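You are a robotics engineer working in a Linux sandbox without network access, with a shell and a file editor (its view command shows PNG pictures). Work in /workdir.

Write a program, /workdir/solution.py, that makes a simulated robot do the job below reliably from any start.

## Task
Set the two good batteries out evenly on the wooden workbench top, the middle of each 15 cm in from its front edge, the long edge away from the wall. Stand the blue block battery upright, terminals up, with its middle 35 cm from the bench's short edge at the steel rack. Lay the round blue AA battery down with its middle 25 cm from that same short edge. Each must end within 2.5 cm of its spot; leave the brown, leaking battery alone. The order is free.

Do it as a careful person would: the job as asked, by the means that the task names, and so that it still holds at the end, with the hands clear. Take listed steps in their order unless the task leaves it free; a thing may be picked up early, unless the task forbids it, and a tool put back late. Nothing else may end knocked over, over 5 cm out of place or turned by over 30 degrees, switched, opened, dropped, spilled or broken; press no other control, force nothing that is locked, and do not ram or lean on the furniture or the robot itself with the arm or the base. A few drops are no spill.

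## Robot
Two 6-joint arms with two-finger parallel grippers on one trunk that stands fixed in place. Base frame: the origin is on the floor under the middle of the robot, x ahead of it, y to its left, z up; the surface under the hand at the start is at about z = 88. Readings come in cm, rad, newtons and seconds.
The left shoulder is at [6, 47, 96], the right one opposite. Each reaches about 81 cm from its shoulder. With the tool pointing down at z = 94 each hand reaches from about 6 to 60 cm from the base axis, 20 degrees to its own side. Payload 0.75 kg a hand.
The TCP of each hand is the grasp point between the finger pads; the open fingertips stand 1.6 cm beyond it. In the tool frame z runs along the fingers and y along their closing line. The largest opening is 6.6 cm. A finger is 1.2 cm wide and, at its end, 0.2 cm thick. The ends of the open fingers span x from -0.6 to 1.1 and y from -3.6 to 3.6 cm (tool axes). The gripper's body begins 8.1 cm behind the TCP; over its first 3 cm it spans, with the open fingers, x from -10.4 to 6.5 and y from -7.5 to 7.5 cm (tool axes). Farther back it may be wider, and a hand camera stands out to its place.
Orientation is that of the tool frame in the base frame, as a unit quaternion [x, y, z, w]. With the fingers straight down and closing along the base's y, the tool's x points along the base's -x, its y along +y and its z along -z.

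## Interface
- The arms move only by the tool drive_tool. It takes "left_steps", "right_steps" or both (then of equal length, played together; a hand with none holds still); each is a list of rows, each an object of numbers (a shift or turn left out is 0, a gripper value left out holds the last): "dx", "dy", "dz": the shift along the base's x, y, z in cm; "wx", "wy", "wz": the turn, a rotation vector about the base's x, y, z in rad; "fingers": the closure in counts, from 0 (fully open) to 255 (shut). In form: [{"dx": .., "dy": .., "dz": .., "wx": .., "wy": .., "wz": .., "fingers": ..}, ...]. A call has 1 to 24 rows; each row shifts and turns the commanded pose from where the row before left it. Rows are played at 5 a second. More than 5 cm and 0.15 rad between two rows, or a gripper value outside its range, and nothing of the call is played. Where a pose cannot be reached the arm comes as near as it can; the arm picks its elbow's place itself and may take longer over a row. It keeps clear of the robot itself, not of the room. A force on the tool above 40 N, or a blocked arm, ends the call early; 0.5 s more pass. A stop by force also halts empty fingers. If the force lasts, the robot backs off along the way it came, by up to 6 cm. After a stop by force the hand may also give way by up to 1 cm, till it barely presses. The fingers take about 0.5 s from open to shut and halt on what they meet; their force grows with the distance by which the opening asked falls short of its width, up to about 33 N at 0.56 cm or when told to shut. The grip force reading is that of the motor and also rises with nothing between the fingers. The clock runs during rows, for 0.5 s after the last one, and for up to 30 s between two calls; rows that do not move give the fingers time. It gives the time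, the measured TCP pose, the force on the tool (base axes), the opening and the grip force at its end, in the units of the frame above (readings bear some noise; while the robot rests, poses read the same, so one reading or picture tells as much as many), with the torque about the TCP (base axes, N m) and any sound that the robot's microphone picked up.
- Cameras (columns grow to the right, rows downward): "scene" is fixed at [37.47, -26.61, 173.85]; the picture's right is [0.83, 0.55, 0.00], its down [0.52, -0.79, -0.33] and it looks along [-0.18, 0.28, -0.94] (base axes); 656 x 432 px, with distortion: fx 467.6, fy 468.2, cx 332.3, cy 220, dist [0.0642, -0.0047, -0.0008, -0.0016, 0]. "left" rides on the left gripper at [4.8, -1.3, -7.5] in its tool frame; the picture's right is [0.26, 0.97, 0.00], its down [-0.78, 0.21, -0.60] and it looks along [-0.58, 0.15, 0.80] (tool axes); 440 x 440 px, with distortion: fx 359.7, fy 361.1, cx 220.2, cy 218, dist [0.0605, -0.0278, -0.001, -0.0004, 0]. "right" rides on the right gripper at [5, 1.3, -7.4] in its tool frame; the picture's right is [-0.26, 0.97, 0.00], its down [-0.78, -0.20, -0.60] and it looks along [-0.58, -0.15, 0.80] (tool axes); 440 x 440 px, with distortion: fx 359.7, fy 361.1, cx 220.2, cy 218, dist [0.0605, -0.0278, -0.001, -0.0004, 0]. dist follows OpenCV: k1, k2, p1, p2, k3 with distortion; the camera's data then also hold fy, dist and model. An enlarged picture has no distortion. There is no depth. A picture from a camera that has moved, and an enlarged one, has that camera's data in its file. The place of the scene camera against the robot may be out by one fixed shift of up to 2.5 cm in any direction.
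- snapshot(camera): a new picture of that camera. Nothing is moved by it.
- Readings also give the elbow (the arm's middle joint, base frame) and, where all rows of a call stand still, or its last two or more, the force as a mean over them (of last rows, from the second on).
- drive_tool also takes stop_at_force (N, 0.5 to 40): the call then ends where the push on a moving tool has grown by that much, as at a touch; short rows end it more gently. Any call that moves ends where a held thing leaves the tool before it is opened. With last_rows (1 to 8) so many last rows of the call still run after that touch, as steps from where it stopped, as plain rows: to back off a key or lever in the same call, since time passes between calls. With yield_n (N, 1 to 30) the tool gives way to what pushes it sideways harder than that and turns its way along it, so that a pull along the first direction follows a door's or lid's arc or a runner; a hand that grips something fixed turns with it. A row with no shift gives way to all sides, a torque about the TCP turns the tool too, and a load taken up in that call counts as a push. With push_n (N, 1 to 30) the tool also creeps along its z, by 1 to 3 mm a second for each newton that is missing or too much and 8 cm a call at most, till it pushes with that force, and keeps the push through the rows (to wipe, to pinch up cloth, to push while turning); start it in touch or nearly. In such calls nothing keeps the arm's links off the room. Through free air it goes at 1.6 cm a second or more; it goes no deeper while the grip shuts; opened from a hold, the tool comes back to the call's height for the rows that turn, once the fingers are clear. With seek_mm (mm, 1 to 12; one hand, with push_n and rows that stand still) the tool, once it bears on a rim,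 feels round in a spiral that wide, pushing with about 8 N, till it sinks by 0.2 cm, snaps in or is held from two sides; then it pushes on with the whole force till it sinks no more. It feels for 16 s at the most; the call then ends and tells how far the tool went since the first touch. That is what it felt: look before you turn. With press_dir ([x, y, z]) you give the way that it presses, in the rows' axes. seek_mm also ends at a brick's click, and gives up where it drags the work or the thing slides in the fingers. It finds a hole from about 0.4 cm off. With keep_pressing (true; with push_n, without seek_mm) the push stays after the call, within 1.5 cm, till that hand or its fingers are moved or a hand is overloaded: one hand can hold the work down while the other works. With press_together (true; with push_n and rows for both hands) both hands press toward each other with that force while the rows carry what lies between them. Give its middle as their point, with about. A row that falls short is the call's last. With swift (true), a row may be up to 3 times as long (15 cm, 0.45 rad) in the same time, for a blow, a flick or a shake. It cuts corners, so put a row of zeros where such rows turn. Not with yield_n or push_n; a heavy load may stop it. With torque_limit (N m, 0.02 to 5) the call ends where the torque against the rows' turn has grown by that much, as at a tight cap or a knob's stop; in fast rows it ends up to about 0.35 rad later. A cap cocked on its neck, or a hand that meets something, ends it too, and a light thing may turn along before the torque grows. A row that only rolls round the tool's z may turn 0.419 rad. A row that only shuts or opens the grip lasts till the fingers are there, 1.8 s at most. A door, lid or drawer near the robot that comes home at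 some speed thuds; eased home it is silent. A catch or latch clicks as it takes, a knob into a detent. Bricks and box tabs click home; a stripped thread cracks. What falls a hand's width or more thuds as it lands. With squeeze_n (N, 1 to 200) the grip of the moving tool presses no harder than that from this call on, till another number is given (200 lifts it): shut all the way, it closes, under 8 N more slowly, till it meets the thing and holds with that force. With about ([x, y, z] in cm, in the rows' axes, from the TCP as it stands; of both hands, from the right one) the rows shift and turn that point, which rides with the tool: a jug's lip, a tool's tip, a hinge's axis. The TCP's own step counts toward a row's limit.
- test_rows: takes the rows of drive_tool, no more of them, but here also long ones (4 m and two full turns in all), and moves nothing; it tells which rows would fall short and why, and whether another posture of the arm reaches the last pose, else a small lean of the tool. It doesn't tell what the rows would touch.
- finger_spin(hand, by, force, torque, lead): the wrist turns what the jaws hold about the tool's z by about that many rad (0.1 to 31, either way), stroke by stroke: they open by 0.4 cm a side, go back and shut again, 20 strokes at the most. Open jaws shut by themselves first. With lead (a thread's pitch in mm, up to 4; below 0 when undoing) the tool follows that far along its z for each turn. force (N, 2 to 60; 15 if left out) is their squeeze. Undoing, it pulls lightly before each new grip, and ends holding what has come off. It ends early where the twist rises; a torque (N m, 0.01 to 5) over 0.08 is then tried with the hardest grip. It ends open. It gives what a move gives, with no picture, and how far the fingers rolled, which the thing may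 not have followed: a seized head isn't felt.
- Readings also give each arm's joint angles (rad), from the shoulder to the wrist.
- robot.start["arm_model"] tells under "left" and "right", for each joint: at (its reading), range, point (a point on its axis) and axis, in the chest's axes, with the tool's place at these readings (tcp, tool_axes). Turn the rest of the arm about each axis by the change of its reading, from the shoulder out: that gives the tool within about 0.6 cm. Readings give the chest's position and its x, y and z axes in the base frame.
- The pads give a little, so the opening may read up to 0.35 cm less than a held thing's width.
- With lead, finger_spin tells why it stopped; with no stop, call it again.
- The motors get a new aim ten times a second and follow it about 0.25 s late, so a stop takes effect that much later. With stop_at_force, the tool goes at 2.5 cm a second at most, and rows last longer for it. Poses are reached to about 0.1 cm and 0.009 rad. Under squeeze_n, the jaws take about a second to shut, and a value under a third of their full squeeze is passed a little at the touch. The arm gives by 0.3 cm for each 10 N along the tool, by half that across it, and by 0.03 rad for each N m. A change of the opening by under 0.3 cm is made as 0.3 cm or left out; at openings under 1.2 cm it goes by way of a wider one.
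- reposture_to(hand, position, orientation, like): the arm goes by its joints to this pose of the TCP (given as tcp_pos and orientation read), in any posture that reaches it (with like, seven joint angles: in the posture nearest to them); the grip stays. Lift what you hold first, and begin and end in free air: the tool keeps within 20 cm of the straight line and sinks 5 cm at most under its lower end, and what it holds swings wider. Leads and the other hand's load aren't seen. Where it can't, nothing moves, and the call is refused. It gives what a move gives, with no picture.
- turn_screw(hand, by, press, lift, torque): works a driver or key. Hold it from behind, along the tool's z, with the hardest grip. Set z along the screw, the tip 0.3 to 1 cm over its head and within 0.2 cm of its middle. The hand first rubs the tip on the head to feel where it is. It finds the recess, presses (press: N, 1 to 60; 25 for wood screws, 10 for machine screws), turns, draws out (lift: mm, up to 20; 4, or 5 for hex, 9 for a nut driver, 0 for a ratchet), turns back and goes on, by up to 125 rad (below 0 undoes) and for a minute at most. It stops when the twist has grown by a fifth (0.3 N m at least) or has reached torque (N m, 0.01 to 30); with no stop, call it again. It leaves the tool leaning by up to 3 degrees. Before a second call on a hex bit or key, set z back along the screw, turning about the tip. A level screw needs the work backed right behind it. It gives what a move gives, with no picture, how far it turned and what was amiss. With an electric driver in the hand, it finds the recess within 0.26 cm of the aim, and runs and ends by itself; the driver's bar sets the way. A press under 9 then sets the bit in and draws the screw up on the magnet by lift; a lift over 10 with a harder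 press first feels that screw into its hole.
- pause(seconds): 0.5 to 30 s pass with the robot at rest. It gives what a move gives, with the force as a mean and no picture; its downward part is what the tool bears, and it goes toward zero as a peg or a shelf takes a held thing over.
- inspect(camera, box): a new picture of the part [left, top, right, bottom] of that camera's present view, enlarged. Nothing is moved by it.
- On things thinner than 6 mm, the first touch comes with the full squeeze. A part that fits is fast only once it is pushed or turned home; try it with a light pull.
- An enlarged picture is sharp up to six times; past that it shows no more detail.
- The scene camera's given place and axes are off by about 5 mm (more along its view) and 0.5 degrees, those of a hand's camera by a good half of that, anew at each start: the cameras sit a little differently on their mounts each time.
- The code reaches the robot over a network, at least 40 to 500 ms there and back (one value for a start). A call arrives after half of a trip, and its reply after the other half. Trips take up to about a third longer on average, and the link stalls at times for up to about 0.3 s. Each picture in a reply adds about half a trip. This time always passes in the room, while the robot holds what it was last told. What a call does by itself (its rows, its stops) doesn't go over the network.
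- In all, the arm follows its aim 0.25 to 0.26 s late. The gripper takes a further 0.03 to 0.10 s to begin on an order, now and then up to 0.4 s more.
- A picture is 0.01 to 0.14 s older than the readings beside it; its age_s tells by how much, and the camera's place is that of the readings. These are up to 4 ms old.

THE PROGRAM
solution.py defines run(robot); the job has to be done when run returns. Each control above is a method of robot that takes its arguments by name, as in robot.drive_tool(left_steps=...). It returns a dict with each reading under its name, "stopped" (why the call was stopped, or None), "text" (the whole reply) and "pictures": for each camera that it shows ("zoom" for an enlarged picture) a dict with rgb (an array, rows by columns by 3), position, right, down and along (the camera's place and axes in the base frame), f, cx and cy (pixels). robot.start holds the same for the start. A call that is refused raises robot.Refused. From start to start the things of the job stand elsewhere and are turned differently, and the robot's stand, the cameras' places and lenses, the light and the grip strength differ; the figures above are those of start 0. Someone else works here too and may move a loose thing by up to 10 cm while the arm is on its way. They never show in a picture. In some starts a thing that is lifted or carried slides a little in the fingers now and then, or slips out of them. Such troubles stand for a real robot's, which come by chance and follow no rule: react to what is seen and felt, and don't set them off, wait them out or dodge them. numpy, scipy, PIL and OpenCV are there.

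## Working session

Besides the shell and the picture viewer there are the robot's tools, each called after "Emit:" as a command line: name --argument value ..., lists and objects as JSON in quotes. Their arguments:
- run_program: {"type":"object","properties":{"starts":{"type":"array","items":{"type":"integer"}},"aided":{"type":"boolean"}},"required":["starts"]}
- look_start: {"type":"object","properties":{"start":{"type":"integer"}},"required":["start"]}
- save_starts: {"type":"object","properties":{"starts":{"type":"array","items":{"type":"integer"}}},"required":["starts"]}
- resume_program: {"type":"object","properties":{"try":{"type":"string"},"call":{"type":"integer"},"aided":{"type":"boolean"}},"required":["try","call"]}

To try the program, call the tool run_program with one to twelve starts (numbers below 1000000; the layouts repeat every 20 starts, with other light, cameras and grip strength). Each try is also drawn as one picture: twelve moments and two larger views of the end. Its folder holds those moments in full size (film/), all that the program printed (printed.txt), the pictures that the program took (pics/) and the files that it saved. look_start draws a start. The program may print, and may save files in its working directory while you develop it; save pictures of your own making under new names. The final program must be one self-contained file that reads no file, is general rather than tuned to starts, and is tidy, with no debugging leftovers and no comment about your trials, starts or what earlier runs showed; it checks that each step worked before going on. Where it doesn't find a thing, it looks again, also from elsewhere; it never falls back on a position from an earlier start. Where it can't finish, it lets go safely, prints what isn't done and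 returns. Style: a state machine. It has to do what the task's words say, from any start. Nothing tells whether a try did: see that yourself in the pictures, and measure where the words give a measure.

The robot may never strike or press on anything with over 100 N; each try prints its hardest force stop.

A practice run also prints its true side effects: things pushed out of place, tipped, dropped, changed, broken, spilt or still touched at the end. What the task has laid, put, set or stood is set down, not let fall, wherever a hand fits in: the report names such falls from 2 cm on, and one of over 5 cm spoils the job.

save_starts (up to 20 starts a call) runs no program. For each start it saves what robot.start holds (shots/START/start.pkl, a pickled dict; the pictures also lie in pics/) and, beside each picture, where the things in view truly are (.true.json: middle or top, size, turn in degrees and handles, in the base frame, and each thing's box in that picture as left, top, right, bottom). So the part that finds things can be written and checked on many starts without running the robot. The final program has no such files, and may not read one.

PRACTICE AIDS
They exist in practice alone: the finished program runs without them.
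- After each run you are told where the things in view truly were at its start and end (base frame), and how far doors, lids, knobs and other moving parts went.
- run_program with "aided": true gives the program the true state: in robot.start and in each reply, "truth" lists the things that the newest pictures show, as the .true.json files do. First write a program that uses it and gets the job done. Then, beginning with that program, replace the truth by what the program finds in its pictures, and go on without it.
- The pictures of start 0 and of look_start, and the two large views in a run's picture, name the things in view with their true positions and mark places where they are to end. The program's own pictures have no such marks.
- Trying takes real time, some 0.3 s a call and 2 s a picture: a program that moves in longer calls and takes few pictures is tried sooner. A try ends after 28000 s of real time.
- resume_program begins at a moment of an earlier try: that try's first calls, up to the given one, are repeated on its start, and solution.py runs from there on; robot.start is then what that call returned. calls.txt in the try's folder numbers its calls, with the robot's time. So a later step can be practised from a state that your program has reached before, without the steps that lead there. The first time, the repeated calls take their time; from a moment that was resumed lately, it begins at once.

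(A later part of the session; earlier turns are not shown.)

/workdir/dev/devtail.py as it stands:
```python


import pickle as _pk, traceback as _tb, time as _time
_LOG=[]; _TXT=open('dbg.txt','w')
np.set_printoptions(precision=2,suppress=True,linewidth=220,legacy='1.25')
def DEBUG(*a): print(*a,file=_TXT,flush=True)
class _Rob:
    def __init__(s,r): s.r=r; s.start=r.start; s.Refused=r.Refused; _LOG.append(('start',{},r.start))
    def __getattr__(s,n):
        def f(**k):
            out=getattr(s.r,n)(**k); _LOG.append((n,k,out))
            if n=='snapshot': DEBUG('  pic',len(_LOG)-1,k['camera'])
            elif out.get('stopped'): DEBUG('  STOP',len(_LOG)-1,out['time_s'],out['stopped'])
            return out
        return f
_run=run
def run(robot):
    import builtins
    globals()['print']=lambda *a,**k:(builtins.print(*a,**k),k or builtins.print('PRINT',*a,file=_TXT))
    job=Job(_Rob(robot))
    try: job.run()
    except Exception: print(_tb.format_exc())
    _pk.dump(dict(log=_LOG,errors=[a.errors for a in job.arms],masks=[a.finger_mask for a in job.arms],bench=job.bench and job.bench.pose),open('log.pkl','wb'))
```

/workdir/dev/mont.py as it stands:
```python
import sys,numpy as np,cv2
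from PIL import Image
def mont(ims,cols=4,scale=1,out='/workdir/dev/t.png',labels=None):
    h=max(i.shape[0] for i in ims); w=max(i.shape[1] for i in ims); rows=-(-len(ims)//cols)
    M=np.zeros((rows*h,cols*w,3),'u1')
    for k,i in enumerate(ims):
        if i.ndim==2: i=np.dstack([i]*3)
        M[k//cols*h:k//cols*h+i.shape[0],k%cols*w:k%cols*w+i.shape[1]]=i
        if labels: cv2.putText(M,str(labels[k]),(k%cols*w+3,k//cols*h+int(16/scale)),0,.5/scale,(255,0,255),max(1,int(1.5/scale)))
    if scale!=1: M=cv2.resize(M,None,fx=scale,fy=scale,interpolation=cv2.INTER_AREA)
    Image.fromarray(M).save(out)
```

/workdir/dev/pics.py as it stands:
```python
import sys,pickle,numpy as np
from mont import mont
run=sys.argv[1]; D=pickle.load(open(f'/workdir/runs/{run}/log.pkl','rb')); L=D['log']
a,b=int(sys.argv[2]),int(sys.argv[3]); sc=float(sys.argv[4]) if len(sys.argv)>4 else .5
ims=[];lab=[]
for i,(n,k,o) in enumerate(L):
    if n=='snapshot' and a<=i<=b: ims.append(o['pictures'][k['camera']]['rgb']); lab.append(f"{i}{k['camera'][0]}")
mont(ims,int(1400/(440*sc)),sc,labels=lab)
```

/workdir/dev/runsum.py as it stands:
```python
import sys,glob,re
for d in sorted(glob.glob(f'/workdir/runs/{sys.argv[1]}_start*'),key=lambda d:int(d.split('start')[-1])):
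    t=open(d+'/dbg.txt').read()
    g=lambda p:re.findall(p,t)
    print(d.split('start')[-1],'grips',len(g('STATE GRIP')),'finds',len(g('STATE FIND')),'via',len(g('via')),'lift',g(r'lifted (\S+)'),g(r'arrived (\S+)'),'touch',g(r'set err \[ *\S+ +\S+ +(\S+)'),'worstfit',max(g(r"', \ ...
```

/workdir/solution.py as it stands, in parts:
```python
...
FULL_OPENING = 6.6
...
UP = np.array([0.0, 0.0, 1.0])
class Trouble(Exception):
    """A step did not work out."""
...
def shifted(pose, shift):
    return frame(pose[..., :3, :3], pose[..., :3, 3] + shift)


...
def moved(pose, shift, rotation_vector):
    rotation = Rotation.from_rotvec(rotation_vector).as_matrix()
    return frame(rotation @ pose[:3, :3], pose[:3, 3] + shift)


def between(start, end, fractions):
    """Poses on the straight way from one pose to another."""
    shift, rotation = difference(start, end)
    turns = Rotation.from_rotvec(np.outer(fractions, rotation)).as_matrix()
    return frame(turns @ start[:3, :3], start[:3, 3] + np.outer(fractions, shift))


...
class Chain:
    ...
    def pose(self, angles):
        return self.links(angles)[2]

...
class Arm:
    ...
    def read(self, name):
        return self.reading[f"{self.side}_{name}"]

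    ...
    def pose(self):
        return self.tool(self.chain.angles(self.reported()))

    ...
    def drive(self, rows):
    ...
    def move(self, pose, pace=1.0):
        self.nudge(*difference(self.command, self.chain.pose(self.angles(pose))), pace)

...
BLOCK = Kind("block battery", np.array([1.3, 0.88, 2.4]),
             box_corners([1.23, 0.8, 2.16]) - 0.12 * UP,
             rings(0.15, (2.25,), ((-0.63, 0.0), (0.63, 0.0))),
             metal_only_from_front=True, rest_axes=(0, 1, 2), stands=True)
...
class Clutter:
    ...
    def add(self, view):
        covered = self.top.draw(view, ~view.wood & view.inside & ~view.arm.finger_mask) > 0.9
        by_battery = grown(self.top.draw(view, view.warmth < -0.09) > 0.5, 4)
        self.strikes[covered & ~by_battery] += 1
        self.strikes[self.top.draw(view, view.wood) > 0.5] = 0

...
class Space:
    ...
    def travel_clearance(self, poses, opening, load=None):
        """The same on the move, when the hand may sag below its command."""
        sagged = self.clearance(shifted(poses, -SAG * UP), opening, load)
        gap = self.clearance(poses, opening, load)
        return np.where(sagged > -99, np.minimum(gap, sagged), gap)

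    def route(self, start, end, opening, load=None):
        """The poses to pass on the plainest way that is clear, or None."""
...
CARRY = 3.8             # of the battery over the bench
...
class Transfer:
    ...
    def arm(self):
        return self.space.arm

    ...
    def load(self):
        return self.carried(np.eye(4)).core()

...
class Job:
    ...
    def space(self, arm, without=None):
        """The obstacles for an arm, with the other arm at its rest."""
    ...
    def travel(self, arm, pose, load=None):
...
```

```bash
cd /workdir && for s in 14 15 18; do echo == $s; grep -v "   low" runs/009_start$s/dbg.txt | cut -c1-220; done
```

```text
== 14
STATE SURVEY None
  pic 8 right
  pic 10 right
  pic 12 right
  pic 14 right
  pic 16 right
  pic 18 right
  pic 20 right
  pic 22 right
  pic 24 right
  pic 26 right
  pic 28 left
  pic 30 left
  pic 32 left
  pic 34 left
  pic 36 left
  pic 38 left
  pic 40 left
  pic 42 left
  pic 44 left
  seen [('bl', 2, 0.05, array([ 1.09, 45.3 ]), array([0., 0., 1.])), ('AA', 0, 0.06, array([10.85,  5.23]), array([-0.9,  0.5,  0. ]))]
bench [ 27.3  -34.3   88.09] 3.552713678800501e-14
STATE CHOOSE None
STATE FIND AA battery
  pic 46 right
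  seen []
  pic 48 right
  seen [('AA', 0, 0.08, array([10.88,  5.25]), array([-0.9,  0.5, -0. ]))]
STATE PLAN AA battery
plan right 1.44 1.52 [(array([ 38.2, -29.1,  90. ]), -30, 0), (array([42.3, -9.3, 90. ]), -15, 0)]
STATE APPROACH AA battery
  pic 50 right
  again 0.01 [-0.09  0.05] -0.1
STATE GRIP AA battery
  pic 59 right
grip err [ 0.06  0.05  0.11 -0.   -0.   -0.  ] 1.32 [-0.9, 0.6, 5.4]
  pic 62 right
  hand 0.03 0.02 [ 0.2  0.  -0.6  8.9]
STATE CARRY AA battery
  lifted 3.45
  arrived 4.48
  pic 64 right
  hand 0.04 0.02 [ 0.1  0.  -0.5  8.2]
STATE SET_DOWN AA battery
set err [ 0.01 -0.11  0.12 -0.   -0.   -0.  ]
  pic 73 right
  hand 0.04 0.02 [ 0.2  0.  -0.6  9.1]
STATE FIND AA battery
  pic 79 right
  seen []
  pic 81 right
  seen [('AA', 0, 0.02, array([14.96, 25.01]), array([-1. ,  0.3,  0. ]))]
STATE CHOOSE AA battery
STATE FIND block battery
  pic 84 left
  seen []
  pic 86 left
  seen [('bl', 2, 0.04, array([ 1.08, 45.34]), array([0., 0., 1.]))]
STATE PLAN block battery
plan left 1.76 3.06 [(array([28.3, 11.1, 90.7]), -21, 12), (array([42.3,  0.7, 90.7]), -45, 12)]
STATE APPROACH block battery
  pic 88 left
  again 0.03 [0.01 0.  ] -1.5
STATE GRIP block battery
  pic 96 left
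grip err [-0.1  -0.01  0.1  -0.    0.   -0.  ] 1.65 [1.1, -0.7, 4.7]
  pic 99 left
  hand 0.09 0.05 [ 0.3 -0.1 -0.5 -8.1]
STATE CARRY block battery
  lifted 2.77
  arrived 3.83
  pic 101 left
  hand 0.06 0.03 [ 0.   0.  -0.2 -0.8]
STATE SET_DOWN block battery
set err [-0.12  0.22 -0.29  0.01  0.01 -0.  ]
  pic 109 left
  hand 0.10 0.05 [ 0.3 -0.1 -0.  -5.1]
STATE FIND block battery
  pic 115 left
  seen []
  pic 117 left
  seen [('bl', 2, 0.04, array([15.1, 34.8]), array([0., 0., 1.])), ('AA', 0, 0.02, array([14.97, 24.97]), array([-1. ,  0.3, -0. ]))]
STATE CHOOSE block battery
STATE CHECK block battery
  pic 119 right
  pic 120 left
  again 0.81 [-0.82 -0.91] -12.2
  again 0.85 [-1.21 -1.33] -12.2
  again 0.05 [-0.02 -0.01] -0.6
  again 0.03 [-0.06 -0.09] 4.6
PRINT The AA battery is in its place.
PRINT The block battery is in its place.
== 15
STATE SURVEY None
  pic 8 right
  pic 10 right
  pic 12 right
  pic 14 right
  pic 16 right
  pic 18 right
  pic 20 right
  pic 22 right
  pic 24 right
  pic 26 right
  pic 28 left
  pic 30 left
  pic 32 left
  pic 34 left
  pic 36 left
  pic 38 left
  pic 40 left
  pic 42 left
  pic 44 left
  seen [('bl', 2, 0.03, array([19.14, 54.71]), array([0., 0., 1.])), ('AA', 0, 0.02, array([11.48, 16.88]), array([-0.9,  0.5, -0. ]))]
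bench [ 21.99 -39.17  87.85] -0.44999999999996554
STATE CHOOSE None
STATE FIND AA battery
  pic 46 right
  seen []
  pic 48 right
  seen [('AA', 0, 0.03, array([11.46, 16.81]), array([-0.9,  0.5,  0. ]))]
STATE PLAN AA battery
plan right 1.44 1.69 [(array([ 33.6, -22.4,  89.8]), -30, 0), (array([ 37.2, -14.3,  89.8]), -15, 0)]
STATE APPROACH AA battery
  pic 50 right
  again 0.01 [-0.02  0.07] -0.3
STATE GRIP AA battery
  pic 58 right
grip err [ 0.05  0.01  0.1   0.   -0.    0.  ] 1.3 [-3.5, -1.6, 3.2]
  pic 61 right
  hand 0.03 0.02 [ 0.1  0.  -0.4  7.4]
STATE CARRY AA battery
  lifted 2.72
  arrived 3.82
  pic 63 right
  hand 0.04 0.02 [ 0.1  0.  -0.3  9.4]
STATE SET_DOWN AA battery
set err [-0.   -0.16 -0.01 -0.    0.    0.  ]
  pic 71 right
  hand 0.03 0.02 [ 0.1  0.  -0.3  7.7]
STATE FIND AA battery
  pic 77 right
  seen []
  pic 79 right
  seen [('AA', 0, 0.02, array([15.07, 25.32]), array([-1. ,  0.3,  0. ]))]
STATE CHOOSE AA battery
STATE FIND block battery
  pic 82 left
  seen []
  pic 84 left
  seen [('bl', 2, 0.04, array([19.09, 54.69]), array([0., 0., 1.]))]
STATE PLAN block battery
plan left 1.76 3.78 [(array([41.5, 15.4, 90.4]), -38, 12), (array([37.2, -4.3, 90.4]), -60, 12)]
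STATE APPROACH block battery
  pic 86 left
  again 0.02 [0.02 0.06] -1.5
STATE GRIP block battery
  pic 94 left
grip err [ 0.05 -0.05  0.14  0.   -0.01  0.  ] 1.64 [-3.3, 1.6, 3.5]
  pic 97 left
  hand 0.07 0.04 [ 0.3 -0.1 -0.4 -6.3]
STATE CARRY block battery
  lifted 2.00
  arrived 3.68
  pic 99 left
  hand 0.63 0.03 [ 0.7 -0.1  1.2  0.2]
PRINT The block battery slid in the fingers.
STATE SET_DOWN block battery
set err [-0.14  0.29 -0.6   0.01  0.01  0.  ]
  pic 106 left
  hand 0.03 0.03 [-0.   0.   0.   0.3]
STATE FIND block battery
  via [array([ 21.,  24., 106.]), array([31.6,  1.5, 99.3])]
  pic 113 left
  seen []
  pic 115 left
  seen [('bl', 2, 1.19, array([15.83, 34.11]), array([ 0.,  0., -1.]))]
  pic 118 left
  seen []
  pic 120 left
  seen [('AA', 0, 0.02, array([15.1 , 25.26]), array([-1. ,  0.2, -0. ])), ('bl', 2, 0.03, array([15.17, 34.79]), array([0., 0., 1.]))]
STATE CHOOSE block battery
STATE CHECK block battery
  pic 122 right
  pic 123 left
  again 0.06 [-0.08 -0.11] -1.2
  again 0.05 [-0.17 -0.05] 2.4
PRINT The AA battery is in its place.
PRINT The block battery is in its place.
== 18
STATE SURVEY None
  pic 8 right
  pic 10 right
  pic 12 right
  pic 14 right
  pic 16 right
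  pic 18 right
  pic 20 right
  pic 22 right
  pic 24 right
  pic 26 right
  pic 28 left
  pic 30 left
  pic 32 left
  pic 34 left
  pic 36 left
  pic 38 left
  pic 40 left
  pic 42 left
  pic 44 left
  seen [('AA', 0, 0.01, array([ 2.34, 18.05]), array([-0.9,  0.5, -0. ])), ('bl', 2, 0.04, array([20.33, 60.29]), array([0., 0., 1.]))]
bench [ 26.49 -39.61  87.99] -0.44999999999996554
STATE CHOOSE None
STATE FIND AA battery
  pic 46 right
  seen []
  pic 48 right
  seen [('AA', 0, 0.02, array([ 2.33, 18.06]), array([-0.9,  0.5, -0. ]))]
STATE PLAN AA battery
plan right 1.44 1.7 [(array([ 29. , -21.6,  89.9]), -31, 0), (array([ 41.7, -14.7,  89.9]), -30, 0)]
STATE APPROACH AA battery
  pic 50 right
  again 0.01 [-0.02  0.  ] -0.2
STATE GRIP AA battery
  pic 58 right
grip err [-0.04  0.05  0.14  0.   -0.    0.  ] 1.31 [2.3, 2.4, 5.0]
  pic 61 right
  hand 0.04 0.02 [ 0.   0.1 -0.4  7. ]
STATE CARRY AA battery
  lifted 3.05
  arrived 3.97
  pic 63 right
  hand 0.04 0.02 [-0.   0.1 -0.3  6.3]
STATE SET_DOWN AA battery
set err [-0.07 -0.06  0.19  0.    0.    0.  ]
  pic 72 right
  hand 0.04 0.02 [ 0.   0.1 -0.4  6.6]
STATE FIND AA battery
  pic 78 right
  seen []
  pic 80 right
  seen [('AA', 0, 0.02, array([15.1 , 25.24]), array([-0.9,  0.5, -0. ]))]
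STATE CHOOSE AA battery
STATE FIND block battery
  pic 83 left
  seen []
  pic 85 left
  seen [('bl', 2, 0.02, array([20.36, 60.27]), array([0., 0., 1.]))]
STATE PLAN block battery
plan left 2.6 4.62 [(array([47.3, 20.6, 90.6]), -54, 24), (array([41.7, -4.7, 90.6]), -60, 24)]
STATE APPROACH block battery
  pic 87 left
  again 0.03 [ 0.04 -0.  ] -0.4
STATE GRIP block battery
  pic 96 left
grip err [-0.04 -0.05  0.13  0.    0.   -0.  ] 2.53 [0.7, -0.5, 4.6]
  pic 99 left
  hand 0.05 0.03 [ 0.2  0.  -0.3 -6. ]
STATE CARRY block battery
  lifted 2.55
  arrived 4.11
  pic 101 left
  hand 0.09 0.04 [ 0.4 -0.1 -0.5 -9.9]
STATE SET_DOWN block battery
set err [0.04 0.3  0.22 0.02 0.01 0.  ]
  pic 111 left
  hand 0.09 0.05 [  0.4  -0.   -0.5 -10.8]
STATE FIND block battery
  pic 117 left
  seen []
  pic 119 left
  seen [('bl', 2, 0.97, array([15.76, 34.1 ]), array([ 0., -0., -1.]))]
  pic 122 right
  seen []
  pic 124 right
  seen [('bl', 2, 0.04, array([14.93, 34.74]), array([0., 0., 1.]))]
STATE CHOOSE block battery
STATE CHECK block battery
  pic 126 right
  pic 127 left
  again 0.04 [-0.02 -0.04] 1.7
  again 0.05 [-0.11 -0.03] 0.9
PRINT The AA battery is in its place.
PRINT The block battery is in its place.
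```

```bash
cd /workdir/dev && python pics.py 009_start15 112 123 0.75 && cp t.png t15.png && python pics.py 009_start18 116 127 0.75 && cp t.png t18.png
```

```text
(no output)
```

View /workdir/dev/t15.png

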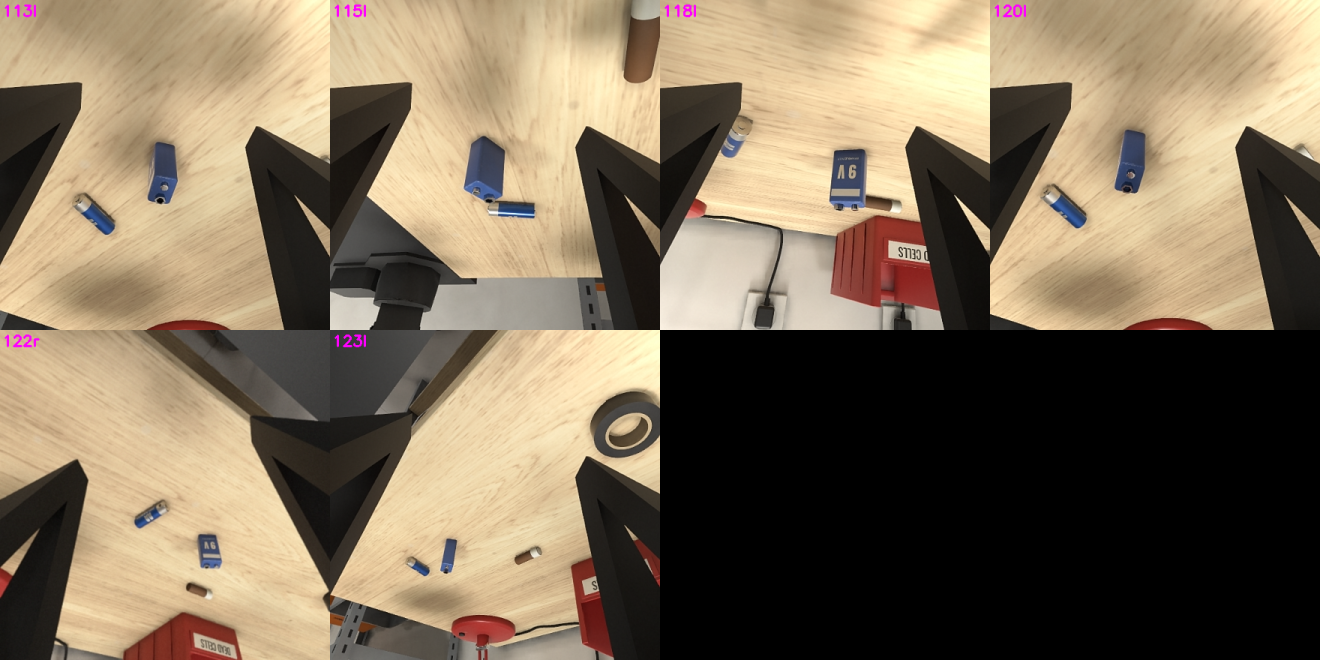

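```bash
cd /workdir/dev && cat > faults.py <<'EOF'


# dev-only fault injection
_rng=np.random.default_rng(int(_time.time()*1000)%2**31)
class _Faulty(Job):
    dropped=None
    def carry(self):
        self.dropped=self.dropped or set()
        if self.kind not in self.dropped:
            self.dropped.add(self.kind)
            t=self.transfer; arm=t.arm
            end=shifted(t.release,CARRY*UP)
            mid=between(arm.pose(),end,[_rng.uniform(0.15,0.85)])[0]
            if self.space(arm,without=self.kind).route(arm.pose(),mid,arm.read("width"),t.load()) is not None:
                self.travel(arm,mid,t.load())
            mid=arm.pose()
            if self.kind is BLOCK:
                for _ in range(50):
                    axis=mid[:3,_rng.integers(2)]*_rng.choice([-1,1])
                    tilted=moved(mid,np.zeros(3),0.6*axis)
                    if self.space(arm,without=self.kind).travel_clearance(between(mid,tilted,[.5,1]),FULL_OPENING).min()>0.5: break
                else: tilted=mid
                arm.move(tilted)
            arm.drive([{"fingers":60}]+[{"dx":0}]*4)
            arm.move(mid)
            arm.drive([{"fingers":255}]+[{"dx":0}]*3)
            DEBUG("INJECTED DROP",arm.pose()[:3,3])
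            raise Trouble("injected: the held thing left the tool")
        return super().carry()
Job=_Faulty
EOF
cd /workdir; cat parts/p*.py dev/devtail.py dev/faults.py > solution.py; python -c "import ast;ast.parse(open('solution.py').read())"
```

```text
(no output)
```

Emit:
run_program --starts '[0,2,3,5,6,7,10,11]'

```text
start 0: the program ran to its end; ended at 328 s after 177 calls; force stops 0; side effects: none; picture: runs/010_start0/film.png
truly, at the start (base frame, cm): block battery middle [40.7, 10.2, 90.4], turned 112.0 degrees; workbench top top [52.6, 45.0, 88.0], turned -90.0 degrees; aa battery middle [30.3, -29.5, 88.7], turned -30.0 degrees; leaking dead battery middle [48.0, 8.0, 88.7], turned -90.0 degrees; desk lamp middle [58.7, -21.0, 110.8], turned -110.0 degrees; insulating tape middle [35.6, 31.0, 88.9], turned -90.0 degrees; desk lamp switch middle [63.8, -27.9, 90.2], slid to -0.0 (shut 0.0, open 0.2)
truly, at the end (base frame, cm): block battery middle [37.2, 0.2, 90.4], turned 166.0 degrees; workbench top top [52.6, 45.0, 88.0], turned -90.0 degrees; aa battery middle [37.3, -9.9, 88.7], turned -15.0 degrees; insulating tape middle [35.6, 31.0, 88.9], turned -90.0 degrees; kitchen scale tare button middle [31.0, 51.5, 89.9], slid to -0.0 (shut 0.0, open 0.2); leaking dead battery middle [48.0, 8.0, 88.7], turned -90.0 degrees; kitchen scale middle [39.6, 57.0, 88.9], turned -90.0 degrees; desk lamp middle [58.7, -21.0, 110.8], turned -110.0 degrees
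truly, parts that move: desk lamp switch slides from 0 (shut) to 2 (open) mm: -0 at the start, -0 to -0 on the way, -0 at the end; kitchen scale tare button slides from 0 (shut) to 2 (open) mm: -0 at the start, -0 to -0 on the way, -0 at the end; right workbench drawer slides from 0 (shut) to 385 (open) mm: 0 at the start, 0 to 0 on the way, 0 at the end
CARRY: injected: the held thing left the tool
CARRY: injected: the held thing left the tool
The AA battery is in its place.
The block battery is in its place.

start 2: the program ran to its end; ended at 376 s after 213 calls; force stops 0; side effects: none; picture: runs/010_start2/film.png
truly, at the start (base frame, cm): block battery middle [29.8, 11.5, 90.4], turned 87.0 degrees; workbench top top [52.6, 40.0, 88.0], turned -90.0 degrees; aa battery middle [29.2, -25.2, 88.7], turned -30.0 degrees; leaking dead battery middle [48.0, 3.0, 88.7], turned -90.0 degrees; insulating tape middle [35.6, 26.0, 88.9], turned -90.0 degrees; right workbench drawer middle [40.3, 4.6, 75.8], slid to 0.0 (shut 0.0, open 38.5); desk lamp middle [58.7, -26.0, 110.8], turned -110.0 degrees; desk lamp switch middle [63.8, -32.9, 90.2], slid to -0.0 (shut 0.0, open 0.2); battery bin middle [67.6, 13.0, 94.2], turned -90.0 degrees
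truly, at the end (base frame, cm): block battery middle [37.2, -4.3, 90.4], turned -105.0 degrees; workbench top top [52.6, 40.0, 88.0], turned -90.0 degrees; aa battery middle [37.4, -14.1, 88.7], turned -14.0 degrees; insulating tape middle [35.6, 26.0, 88.9], turned -90.0 degrees; kitchen scale middle [39.6, 52.0, 88.9], turned -90.0 degrees; leaking dead battery middle [48.0, 3.0, 88.7], turned -90.0 degrees; right workbench drawer middle [40.3, 4.6, 75.8], slid to 0.0 (shut 0.0, open 38.5); desk lamp middle [58.7, -26.0, 110.8], turned -110.0 degrees
truly, parts that move: right workbench drawer slides from 0 (shut) to 385 (open) mm: 0 at the start, 0 to 0 on the way, 0 at the end; desk lamp switch slides from 0 (shut) to 2 (open) mm: -0 at the start, -0 to -0 on the way, -0 at the end; kitchen scale tare button slides from 0 (shut) to 2 (open) mm: -0 at the start, -0 to -0 on the way, -0 at the end
APPROACH: the AA battery is not where it was
CARRY: injected: the held thing left the tool
CARRY: injected: the held thing left the tool
The AA battery is in its place.
The block battery is in its place.

start 3: the program ran to its end; ended at 323 s after 180 calls; force stops 0; side effects: none; picture: runs/010_start3/film.png
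truly, at the start (base frame, cm): block battery middle [36.9, 20.2, 90.4], turned 61.0 degrees; workbench top top [52.6, 45.0, 88.0], turned -90.0 degrees; aa battery middle [31.5, -27.1, 88.7], turned -30.0 degrees; leaking dead battery middle [48.0, 8.0, 88.7], turned -90.0 degrees; insulating tape middle [35.6, 31.0, 88.9], turned -90.0 degrees; desk lamp middle [58.7, -21.0, 110.8], turned -110.0 degrees; desk lamp switch middle [63.8, -27.9, 90.2], slid to -0.0 (shut 0.0, open 0.2); battery bin middle [67.6, 18.0, 94.2], turned -90.0 degrees; kitchen scale tare button middle [31.0, 51.5, 89.9], slid to -0.0 (shut 0.0, open 0.2)
truly, at the end (base frame, cm): block battery middle [37.0, 0.9, 90.4], turned 165.0 degrees; workbench top top [52.6, 45.0, 88.0], turned -90.0 degrees; aa battery middle [37.1, -9.2, 88.7], turned -15.0 degrees; insulating tape middle [35.6, 31.0, 88.9], turned -90.0 degrees; kitchen scale tare button middle [31.0, 51.5, 89.9], slid to -0.0 (shut 0.0, open 0.2); leaking dead battery middle [48.0, 8.0, 88.7], turned -90.0 degrees; kitchen scale middle [39.6, 57.0, 88.9], turned -90.0 degrees; desk lamp middle [58.7, -21.0, 110.8], turned -110.0 degrees
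truly, parts that move: desk lamp switch slides from 0 (shut) to 2 (open) mm: -0 at the start, -0 to -0 on the way, -0 at the end; kitchen scale tare button slides from 0 (shut) to 2 (open) mm: -0 at the start, -0 to -0 on the way, -0 at the end; radio tuning knob turns from 0 (shut) to 270 (open) degrees: 0 at the start, 0 to 0 on the way, 0 at the end; radio volume knob turns from 0 (shut) to 270 (open) degrees: 0 at the start, 0 to 0 on the way, 0 at the end
CARRY: injected: the held thing left the tool
The block battery slid in the fingers.
CARRY: injected: the held thing left the tool
The AA battery is in its place.
The block battery is in its place.

start 5: the program ran to its end; ended at 431 s after 229 calls; force stops 0; side effects: none; picture: runs/010_start5/film.png
truly, at the start (base frame, cm): block battery middle [40.9, 15.7, 90.4], turned -32.0 degrees; workbench top top [52.6, 45.0, 88.0], turned -90.0 degrees; aa battery middle [34.4, -24.6, 88.7], turned -30.0 degrees; leaking dead battery middle [48.0, 8.0, 88.7], turned -90.0 degrees; insulating tape middle [35.6, 31.0, 88.9], turned -90.0 degrees; desk lamp middle [58.7, -21.0, 110.8], turned -110.0 degrees; battery bin middle [67.6, 18.0, 94.2], turned -90.0 degrees; desk lamp switch middle [63.8, -27.9, 90.2], slid to -0.0 (shut 0.0, open 0.2)
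truly, at the end (base frame, cm): block battery middle [37.3, 0.7, 90.4], turned 167.0 degrees; workbench top top [52.6, 45.0, 88.0], turned -90.0 degrees; aa battery middle [37.5, -9.1, 88.7], turned -12.0 degrees; insulating tape middle [35.6, 31.0, 88.9], turned -90.0 degrees; kitchen scale tare button middle [31.0, 51.5, 89.9], slid to -0.0 (shut 0.0, open 0.2); leaking dead battery middle [48.0, 8.0, 88.7], turned -90.0 degrees; kitchen scale middle [39.6, 57.0, 88.9], turned -90.0 degrees; desk lamp middle [58.7, -21.0, 110.8], turned -110.0 degrees; desk lamp switch middle [63.8, -27.9, 90.2], slid to -0.0 (shut 0.0, open 0.2)
truly, parts that move: desk lamp switch slides from 0 (shut) to 2 (open) mm: -0 at the start, -0 to -0 on the way, -0 at the end; kitchen scale tare button slides from 0 (shut) to 2 (open) mm: -0 at the start, -0 to -0 on the way, -0 at the end; right workbench drawer slides from 0 (shut) to 385 (open) mm: 0 at the start, 0 to 0 on the way, 0 at the end; radio tuning knob turns from 0 (shut) to 270 (open) degrees: 0 at the start, 0 to 0 on the way, 0 at the end; radio volume knob turns from 0 (shut) to 270 (open) degrees: 0 at the start, 0 to 0 on the way, 0 at the end
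CARRY: injected: the held thing left the tool
The block battery slid in the fingers.
CARRY: injected: the held thing left the tool
The block battery slid in the fingers.
CARRY: the left arm stopped: stopped in row 14 (left hand): the held thing left the tool; the commanded pose is now the measured one
The block battery slid in the fingers.
The block battery slid in the fingers.
The AA battery is in its place.
The block battery is in its place.

start 6: the program ran to its end; ended at 459 s after 251 calls; force stops 0; side effects: none; picture: runs/010_start6/film.png
truly, at the start (base frame, cm): block battery middle [45.8, 20.3, 90.4], turned -47.0 degrees; workbench top top [52.6, 40.0, 88.0], turned -90.0 degrees; aa battery middle [28.1, -19.3, 88.7], turned -30.0 degrees; leaking dead battery middle [48.0, 3.0, 88.7], turned -90.0 degrees; insulating tape middle [35.6, 26.0, 88.9], turned -90.0 degrees; desk lamp middle [58.7, -26.0, 110.8], turned -110.0 degrees; desk lamp switch middle [63.8, -32.9, 90.2], slid to -0.0 (shut 0.0, open 0.2); battery bin middle [67.6, 13.0, 94.2], turned -90.0 degrees; kitchen scale tare button middle [31.0, 46.5, 89.9], slid to -0.0 (shut 0.0, open 0.2)
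truly, at the end (base frame, cm): block battery middle [37.4, -4.6, 90.4], turned -90.0 degrees; workbench top top [52.6, 40.0, 88.0], turned -90.0 degrees; aa battery middle [37.2, -14.3, 88.7], turned -30.0 degrees; insulating tape middle [35.6, 26.0, 88.9], turned -90.0 degrees; kitchen scale tare button middle [31.0, 46.5, 89.9], slid to -0.0 (shut 0.0, open 0.2); kitchen scale middle [39.6, 52.0, 88.9], turned -90.0 degrees; leaking dead battery middle [48.0, 3.0, 88.7], turned -90.0 degrees; right workbench drawer middle [40.3, 4.6, 75.8], slid to 0.0 (shut 0.0, open 38.5); desk lamp middle [58.7, -26.0, 110.8], turned -110.0 degrees
truly, parts that move: desk lamp switch slides from 0 (shut) to 2 (open) mm: -0 at the start, -0 to -0 on the way, -0 at the end; kitchen scale tare button slides from 0 (shut) to 2 (open) mm: -0 at the start, -0 to -0 on the way, -0 at the end; radio tuning knob turns from 0 (shut) to 270 (open) degrees: 0 at the start, 0 to 0 on the way, 0 at the end; right workbench drawer slides from 0 (shut) to 385 (open) mm: 0 at the start, 0 to 0 on the way, 0 at the end
CARRY: injected: the held thing left the tool
CARRY: injected: the held thing left the tool
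The block battery slid in the fingers.
The AA battery is in its place.
The block battery is in its place.

start 7: the program ran to its end; ended at 413 s after 220 calls; force stops 0; side effects: none; picture: runs/010_start7/film.png
truly, at the start (base frame, cm): block battery middle [50.4, 13.5, 90.4], turned -29.0 degrees; aa battery middle [37.6, -32.5, 88.7], turned -30.0 degrees; kitchen scale middle [44.6, 52.0, 88.9], turned -90.0 degrees; sponge middle [37.6, 82.0, 89.6]; leaking dead battery middle [53.0, 3.0, 88.7], turned -90.0 degrees; desk lamp middle [63.7, -26.0, 110.8], turned -110.0 degrees; insulating tape middle [40.6, 26.0, 88.9], turned -90.0 degrees
truly, at the end (base frame, cm): block battery middle [42.2, -3.9, 90.4], turned 0.0 degrees; workbench top top [57.6, 40.0, 88.0], turned -90.0 degrees; aa battery middle [42.5, -14.3, 88.7], turned 0.0 degrees; insulating tape middle [40.6, 26.0, 88.9], turned -90.0 degrees; kitchen scale middle [44.6, 52.0, 88.9], turned -90.0 degrees; leaking dead battery middle [53.0, 3.0, 88.7], turned -90.0 degrees; right workbench drawer middle [45.3, 4.6, 75.8], slid to 0.0 (shut 0.0, open 38.5)
truly, parts that move: right workbench drawer slides from 0 (shut) to 385 (open) mm: 0 at the start, 0 to 0 on the way, 0 at the end; desk lamp switch slides from 0 (shut) to 2 (open) mm: -0 at the start, -0 to -0 on the way, -0 at the end; kitchen scale tare button slides from 0 (shut) to 2 (open) mm: -0 at the start, -0 to -0 on the way, -0 at the end
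APPROACH: the AA battery is not where it was
CARRY: injected: the held thing left the tool
CARRY: injected: the held thing left the tool
The AA battery is in its place.
The block battery is in its place.

start 10: the program ran to its end; ended at 499 s after 256 calls; force stops 0; side effects: block battery tipped; picture: runs/010_start10/film.png
truly, at the start (base frame, cm): block battery middle [37.9, 19.3, 90.4], turned -178.0 degrees; aa battery middle [24.8, -9.2, 88.7], turned -30.0 degrees; leaking dead battery middle [48.0, 8.0, 88.7], turned -90.0 degrees; insulating tape middle [35.6, 31.0, 88.9], turned -90.0 degrees; desk lamp middle [58.7, -21.0, 110.8], turned -110.0 degrees
truly, at the end (base frame, cm): block battery middle [37.3, 0.8, 90.4], turned 75.0 degrees; workbench top top [52.6, 45.0, 88.0], turned -90.0 degrees; aa battery middle [37.1, -9.5, 88.7], turned -45.0 degrees; insulating tape middle [35.6, 31.0, 88.9], turned -90.0 degrees; leaking dead battery middle [48.0, 8.0, 88.7], turned -90.0 degrees; right workbench drawer middle [40.3, 9.6, 75.8], slid to 0.0 (shut 0.0, open 38.5); desk lamp middle [58.7, -21.0, 110.8], turned -110.0 degrees
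truly, parts that move: desk lamp switch slides from 0 (shut) to 2 (open) mm: -0 at the start, -0 to -0 on the way, -0 at the end; kitchen scale tare button slides from 0 (shut) to 2 (open) mm: -0 at the start, -0 to -0 on the way, -0 at the end; right workbench drawer slides from 0 (shut) to 385 (open) mm: 0 at the start, 0 to 0 on the way, 0 at the end; radio tuning knob turns from 0 (shut) to 270 (open) degrees: 0 at the start, 0 to 0 on the way, 0 at the end
CARRY: injected: the held thing left the tool
CARRY: injected: the held thing left the tool
APPROACH: the block battery is not where it was
APPROACH: the block battery is not where it was
APPROACH: the block battery is not where it was
APPROACH: the block battery is not where it was
APPROACH: the block battery is not where it was
APPROACH: the block battery is not where it was
APPROACH: the block battery is not where it was
APPROACH: the block battery is not where it was
APPROACH: the block battery is not where it was
The AA battery is in its place.
The block battery is NOT in its place.

start 11: the program ran to its end; ended at 451 s after 260 calls; force stops 0; side effects: none; picture: runs/010_start11/film.png
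truly, at the start (base frame, cm): block battery middle [41.9, 20.7, 90.4], turned 14.0 degrees; aa battery middle [33.7, -7.8, 88.7], turned -30.0 degrees; insulating tape middle [40.6, 31.0, 88.9], turned -90.0 degrees; leaking dead battery middle [53.0, 8.0, 88.7], turned -90.0 degrees; desk lamp middle [63.7, -21.0, 110.8], turned -110.0 degrees
truly, at the end (base frame, cm): block battery middle [42.4, 0.2, 90.4], turned 90.0 degrees; workbench top top [57.6, 45.0, 88.0], turned -90.0 degrees; aa battery middle [42.6, -9.5, 88.7], turned -59.0 degrees; insulating tape middle [40.6, 31.0, 88.9], turned -90.0 degrees; leaking dead battery middle [53.0, 8.0, 88.7], turned -90.0 degrees; right workbench drawer middle [45.3, 9.6, 75.8], slid to 0.0 (shut 0.0, open 38.5); kitchen scale middle [44.6, 57.0, 88.9], turned -90.0 degrees
truly, parts that move: right workbench drawer slides from 0 (shut) to 385 (open) mm: 0 at the start, 0 to 0 on the way, 0 at the end; desk lamp switch slides from 0 (shut) to 2 (open) mm: -0 at the start, -0 to -0 on the way, -0 at the end; kitchen scale tare button slides from 0 (shut) to 2 (open) mm: -0 at the start, -0 to -0 on the way, -0 at the end; radio tuning knob turns from 0 (shut) to 270 (open) degrees: 0 at the start, 0 to 0 on the way, 0 at the end; radio volume knob turns from 0 (shut) to 270 (open) degrees: 0 at the start, 0 to 0 on the way, 0 at the end
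APPROACH: the AA battery is not where it was
CARRY: injected: the held thing left the tool
CARRY: injected: the held thing left the tool
The block battery slid in the fingers.
The AA battery is in its place.
The block battery is in its place.
```

```bash
cd /workdir && grep -v "   low" runs/010_start10/dbg.txt | sed -n '/INJECTED/,$p' | cut -c1-200 | sed -n '28,140p'
```

```text
  hand 0.04 0.02 [-0.   0.1 -0.1 -0.4]
STATE FIND AA battery
  pic 103 right
  seen []
  pic 105 right
  seen [('AA', 0, 0.06, array([14.83, 24.65]), array([-0.7,  0.7,  0. ]))]
STATE CHOOSE AA battery
STATE FIND block battery
  pic 108 left
  seen []
  pic 110 left
  seen [('bl', 2, 0.03, array([15.58, 53.39]), array([0., 0., 1.]))]
STATE PLAN block battery
plan left 1.76 2.89 [(array([37.8, 19.2, 90.6]), 2, 12), (array([37.3,  0.8, 90.6]), -15, 12)]
STATE APPROACH block battery
  pic 112 left
  again 0.03 [-0.01  0.02] -0.2
STATE GRIP block battery
  pic 120 left
grip err [-0.19 -0.23  0.03 -0.01  0.   -0.01] 1.63 [5.2, -6.2, 8.2]
  pic 123 left
  hand 0.07 0.02 [ 0.2  0.3 -0.  -3.8]
STATE CARRY block battery
INJECTED DROP [37.05 11.58 93.24]
PRINT CARRY: injected: the held thing left the tool
STATE RECOVER block battery
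STATE CHOOSE block battery
STATE FIND block battery
  pic 133 left
  seen []
  pic 135 left
  seen [('bl', 0, 0.04, array([17.71, 46.05]), array([ 0.9,  0.4, -0. ]))]
STATE PLAN block battery
plan left 1.76 1.95 [(array([40. , 11.8, 90. ]), 24, 0), (array([31.3, 15.8, 90. ]), 30, 0)]
STATE APPROACH block battery
  pic 137 left
  again 0.05 [-0.04  0.04] -0.9
STATE GRIP block battery
  pic 145 left
grip err [ 0.14 -0.07  0.22 -0.   -0.   -0.  ] 1.63 [0.9, -2.0, 4.0]
  pic 148 left
  hand 0.13 0.09 [ 0.3  0.  -0.3 -3. ]
STATE CARRY block battery
  lifted 2.17
  arrived 3.44
  pic 150 left
  hand 0.13 0.08 [ 0.3  0.1 -0.3 -2.6]
STATE SET_DOWN block battery
set err [ 0.01  0.13  0.22  0.01  0.   -0.  ]
  pic 159 left
  hand 0.14 0.08 [ 0.3  0.1 -0.3 -2.1]
STATE FIND block battery
  pic 165 left
  seen []
  pic 167 left
  seen [('bl', 0, 0.04, array([ 8.83, 49.82]), array([-0.9, -0.5,  0. ]))]
STATE PLAN block battery
plan left 1.76 6.89 [(array([30.6, 15.3, 90. ]), -150, -45), (array([37.5,  1.4, 91.1]), -105, 45)]
STATE APPROACH block battery
  pic 169 left
  again 0.04 [ 0.06 -0.09] 1.0
STATE GRIP block battery
  pic 178 left
grip err [-0.16 -0.15  0.05 -0.    0.01 -0.01] 1.63 [-2.1, 10.0, 3.2]
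  pic 181 left
  hand 0.12 0.09 [ 0.2 -0.1 -0.4 -1. ]
STATE CARRY block battery
  lifted 3.03
  via [array([30.3, 15.7, 94.9]), array([37.5,  1.4, 94.9]), array([37.5,  1.4, 94.9])]
  arrived 4.31
  pic 186 left
  hand 0.21 0.08 [ 0.3  0.  -0.7 47.6]
STATE SET_DOWN block battery
set err [-0.08  0.23 -0.05  0.01 -0.   -0.01]
  pic 195 left
  hand 0.08 0.01 [ 0.1 -0.  -0.2 -1.3]
STATE FIND block battery
  pic 201 left
  seen []
  pic 203 left
  seen [('bl', 2, 0.13, array([15.26, 34.7 ]), array([ 0., -0., -1.])), ('AA', 0, 0.04, array([14.96, 24.5 ]), array([-0.7,  0.7, -0. ]))]
STATE PLAN block battery
plan left 1.76 7.57 [(array([37.6,  0.6, 90.6]), -105, 45), (array([31.2, 15.7, 89.5]), -150, -45)]
STATE APPROACH block battery
  pic 205 left
  again 0.84 [ 0.38 -0.32] -1.6
PRINT APPROACH: the block battery is not where it was
STATE RECOVER block battery
STATE CHOOSE block battery
STATE FIND block battery
  pic 207 left
  seen []
  pic 209 left
  seen [('bl', 2, 0.11, array([15.27, 34.7 ]), array([ 0., -0., -1.])), ('AA', 0, 0.05, array([14.95, 24.47]), array([-0.7,  0.7, -0. ]))]
STATE PLAN block battery
plan left 1.76 7.56 [(array([37.6,  0.6, 90.6]), -104, 45), (array([31.2, 15.7, 89.5]), -150, -45)]
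STATE APPROACH block battery
  pic 211 left
  again 0.74 [ 0.3  -0.33] -1.2
PRINT APPROACH: the block battery is not where it was
STATE RECOVER block battery
STATE CHOOSE block battery
STATE FIND block battery
  pic 213 left
  seen []
  pic 215 left
  seen [('bl', 2, 0.13, array([15.27, 34.7 ]), array([ 0., -0., -1.])), ('AA', 0, 0.04, array([14.96, 24.48]), array([-0.7,  0.7, -0. ]))]
STATE PLAN block battery
plan left 1.76 7.57 [(array([37.6,  0.6, 90.6]), -105, 45), (array([31.2, 15.7, 89.5]), -150, -45)]
STATE APPROACH block battery
  pic 217 left
  again 0.83 [ 0.36 -0.32] -1.8
PRINT APPROACH: the block battery is not where it was
```

```bash
cd /workdir && python dev/runsum.py 010 | cut -c1-330
```

```text
0 grips 4 finds 6 via 0 lift ['2.78', '2.18'] ['4.04', '4.56'] touch ['0.06', '-0.14'] worstfit 0.06 again 0.05 ['CARRY: injected: the held thing left the tool', 'CARRY: injected: the held thing left the tool']
2 grips 5 finds 8 via 1 lift ['2.61', '2.02', '2.93'] ['3.91', '2.83', '3.77'] touch ['0.12', '-0.01', '0.22'] worstfit 0.05 again 0.05 ['APPROACH: the AA battery is not where it was', 'CARRY: injected: the held thing left the tool', 'CARRY: injected: the held thing left the tool']
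3 grips 4 finds 6 via 3 lift ['2.65', '1.12'] ['3.86', '1.40'] touch ['-0.1', '0.57'] worstfit 0.05 again 0.04 ['CARRY: injected: the held thing left the tool', 'The block battery slid in the fingers.', 'CARRY: injected: the held thing left the tool']
5 grips 6 finds 8 via 2 lift ['2.45', '2.00', '1.82', '0.26'] ['3.95', '4.07', '4.15'] touch ['0.1', '0.15', '0.31'] worstfit 0.16 again 0.08 ['CARRY: injected: the held thing left the tool', 'The block battery slid in the fingers.', 'CARRY: injected: the held thing left the tool', 'The block battery slid in the fingers.', '181 
6 grips 6 finds 8 via 3 lift ['3.37', '1.92', '1.48', '2.18'] ['4.78', '3.79', '4.13', '2.82'] touch ['0.25', '-0.43', '-0.8', '-0.18'] worstfit 0.21 again 0.06 ['CARRY: injected: the held thing left the tool', 'CARRY: injected: the held thing left the tool', 'The block battery slid in the fingers.']
7 grips 5 finds 8 via 1 lift ['2.55', '0.88', '2.04'] ['3.69', '1.78', '4.08'] touch ['0.05', '0.24', '0.23'] worstfit 0.16 again 0.05 ['APPROACH: the AA battery is not where it was', 'CARRY: injected: the held thing left the tool', 'CARRY: injected: the held thing left the tool']
10 grips 5 finds 15 via 1 lift ['2.50', '2.17', '3.03'] ['3.98', '3.44', '4.31'] touch ['0.22', '0.22', '-0.05'] worstfit 0.14 again 0.85 ['CARRY: injected: the held thing left the tool', 'CARRY: injected: the held thing left the tool', 'APPROACH: the block battery is not where it was', 'APPROACH: the block battery is not where 
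11 grips 6 finds 9 via 4 lift ['2.62', '1.14', '1.34', '2.28'] ['4.07', '1.68', '4.10', '4.01'] touch ['0.18', '-0.45', '0.09', '-0.08'] worstfit 0.12 again 0.06 ['APPROACH: the AA battery is not where it was', 'CARRY: injected: the held thing left the tool', 'CARRY: injected: the held thing left the tool', 'The block battery sl
```

```bash
cd /workdir/dev && python pics.py 010_start10 133 206 0.62
```

```text
(no output)
```

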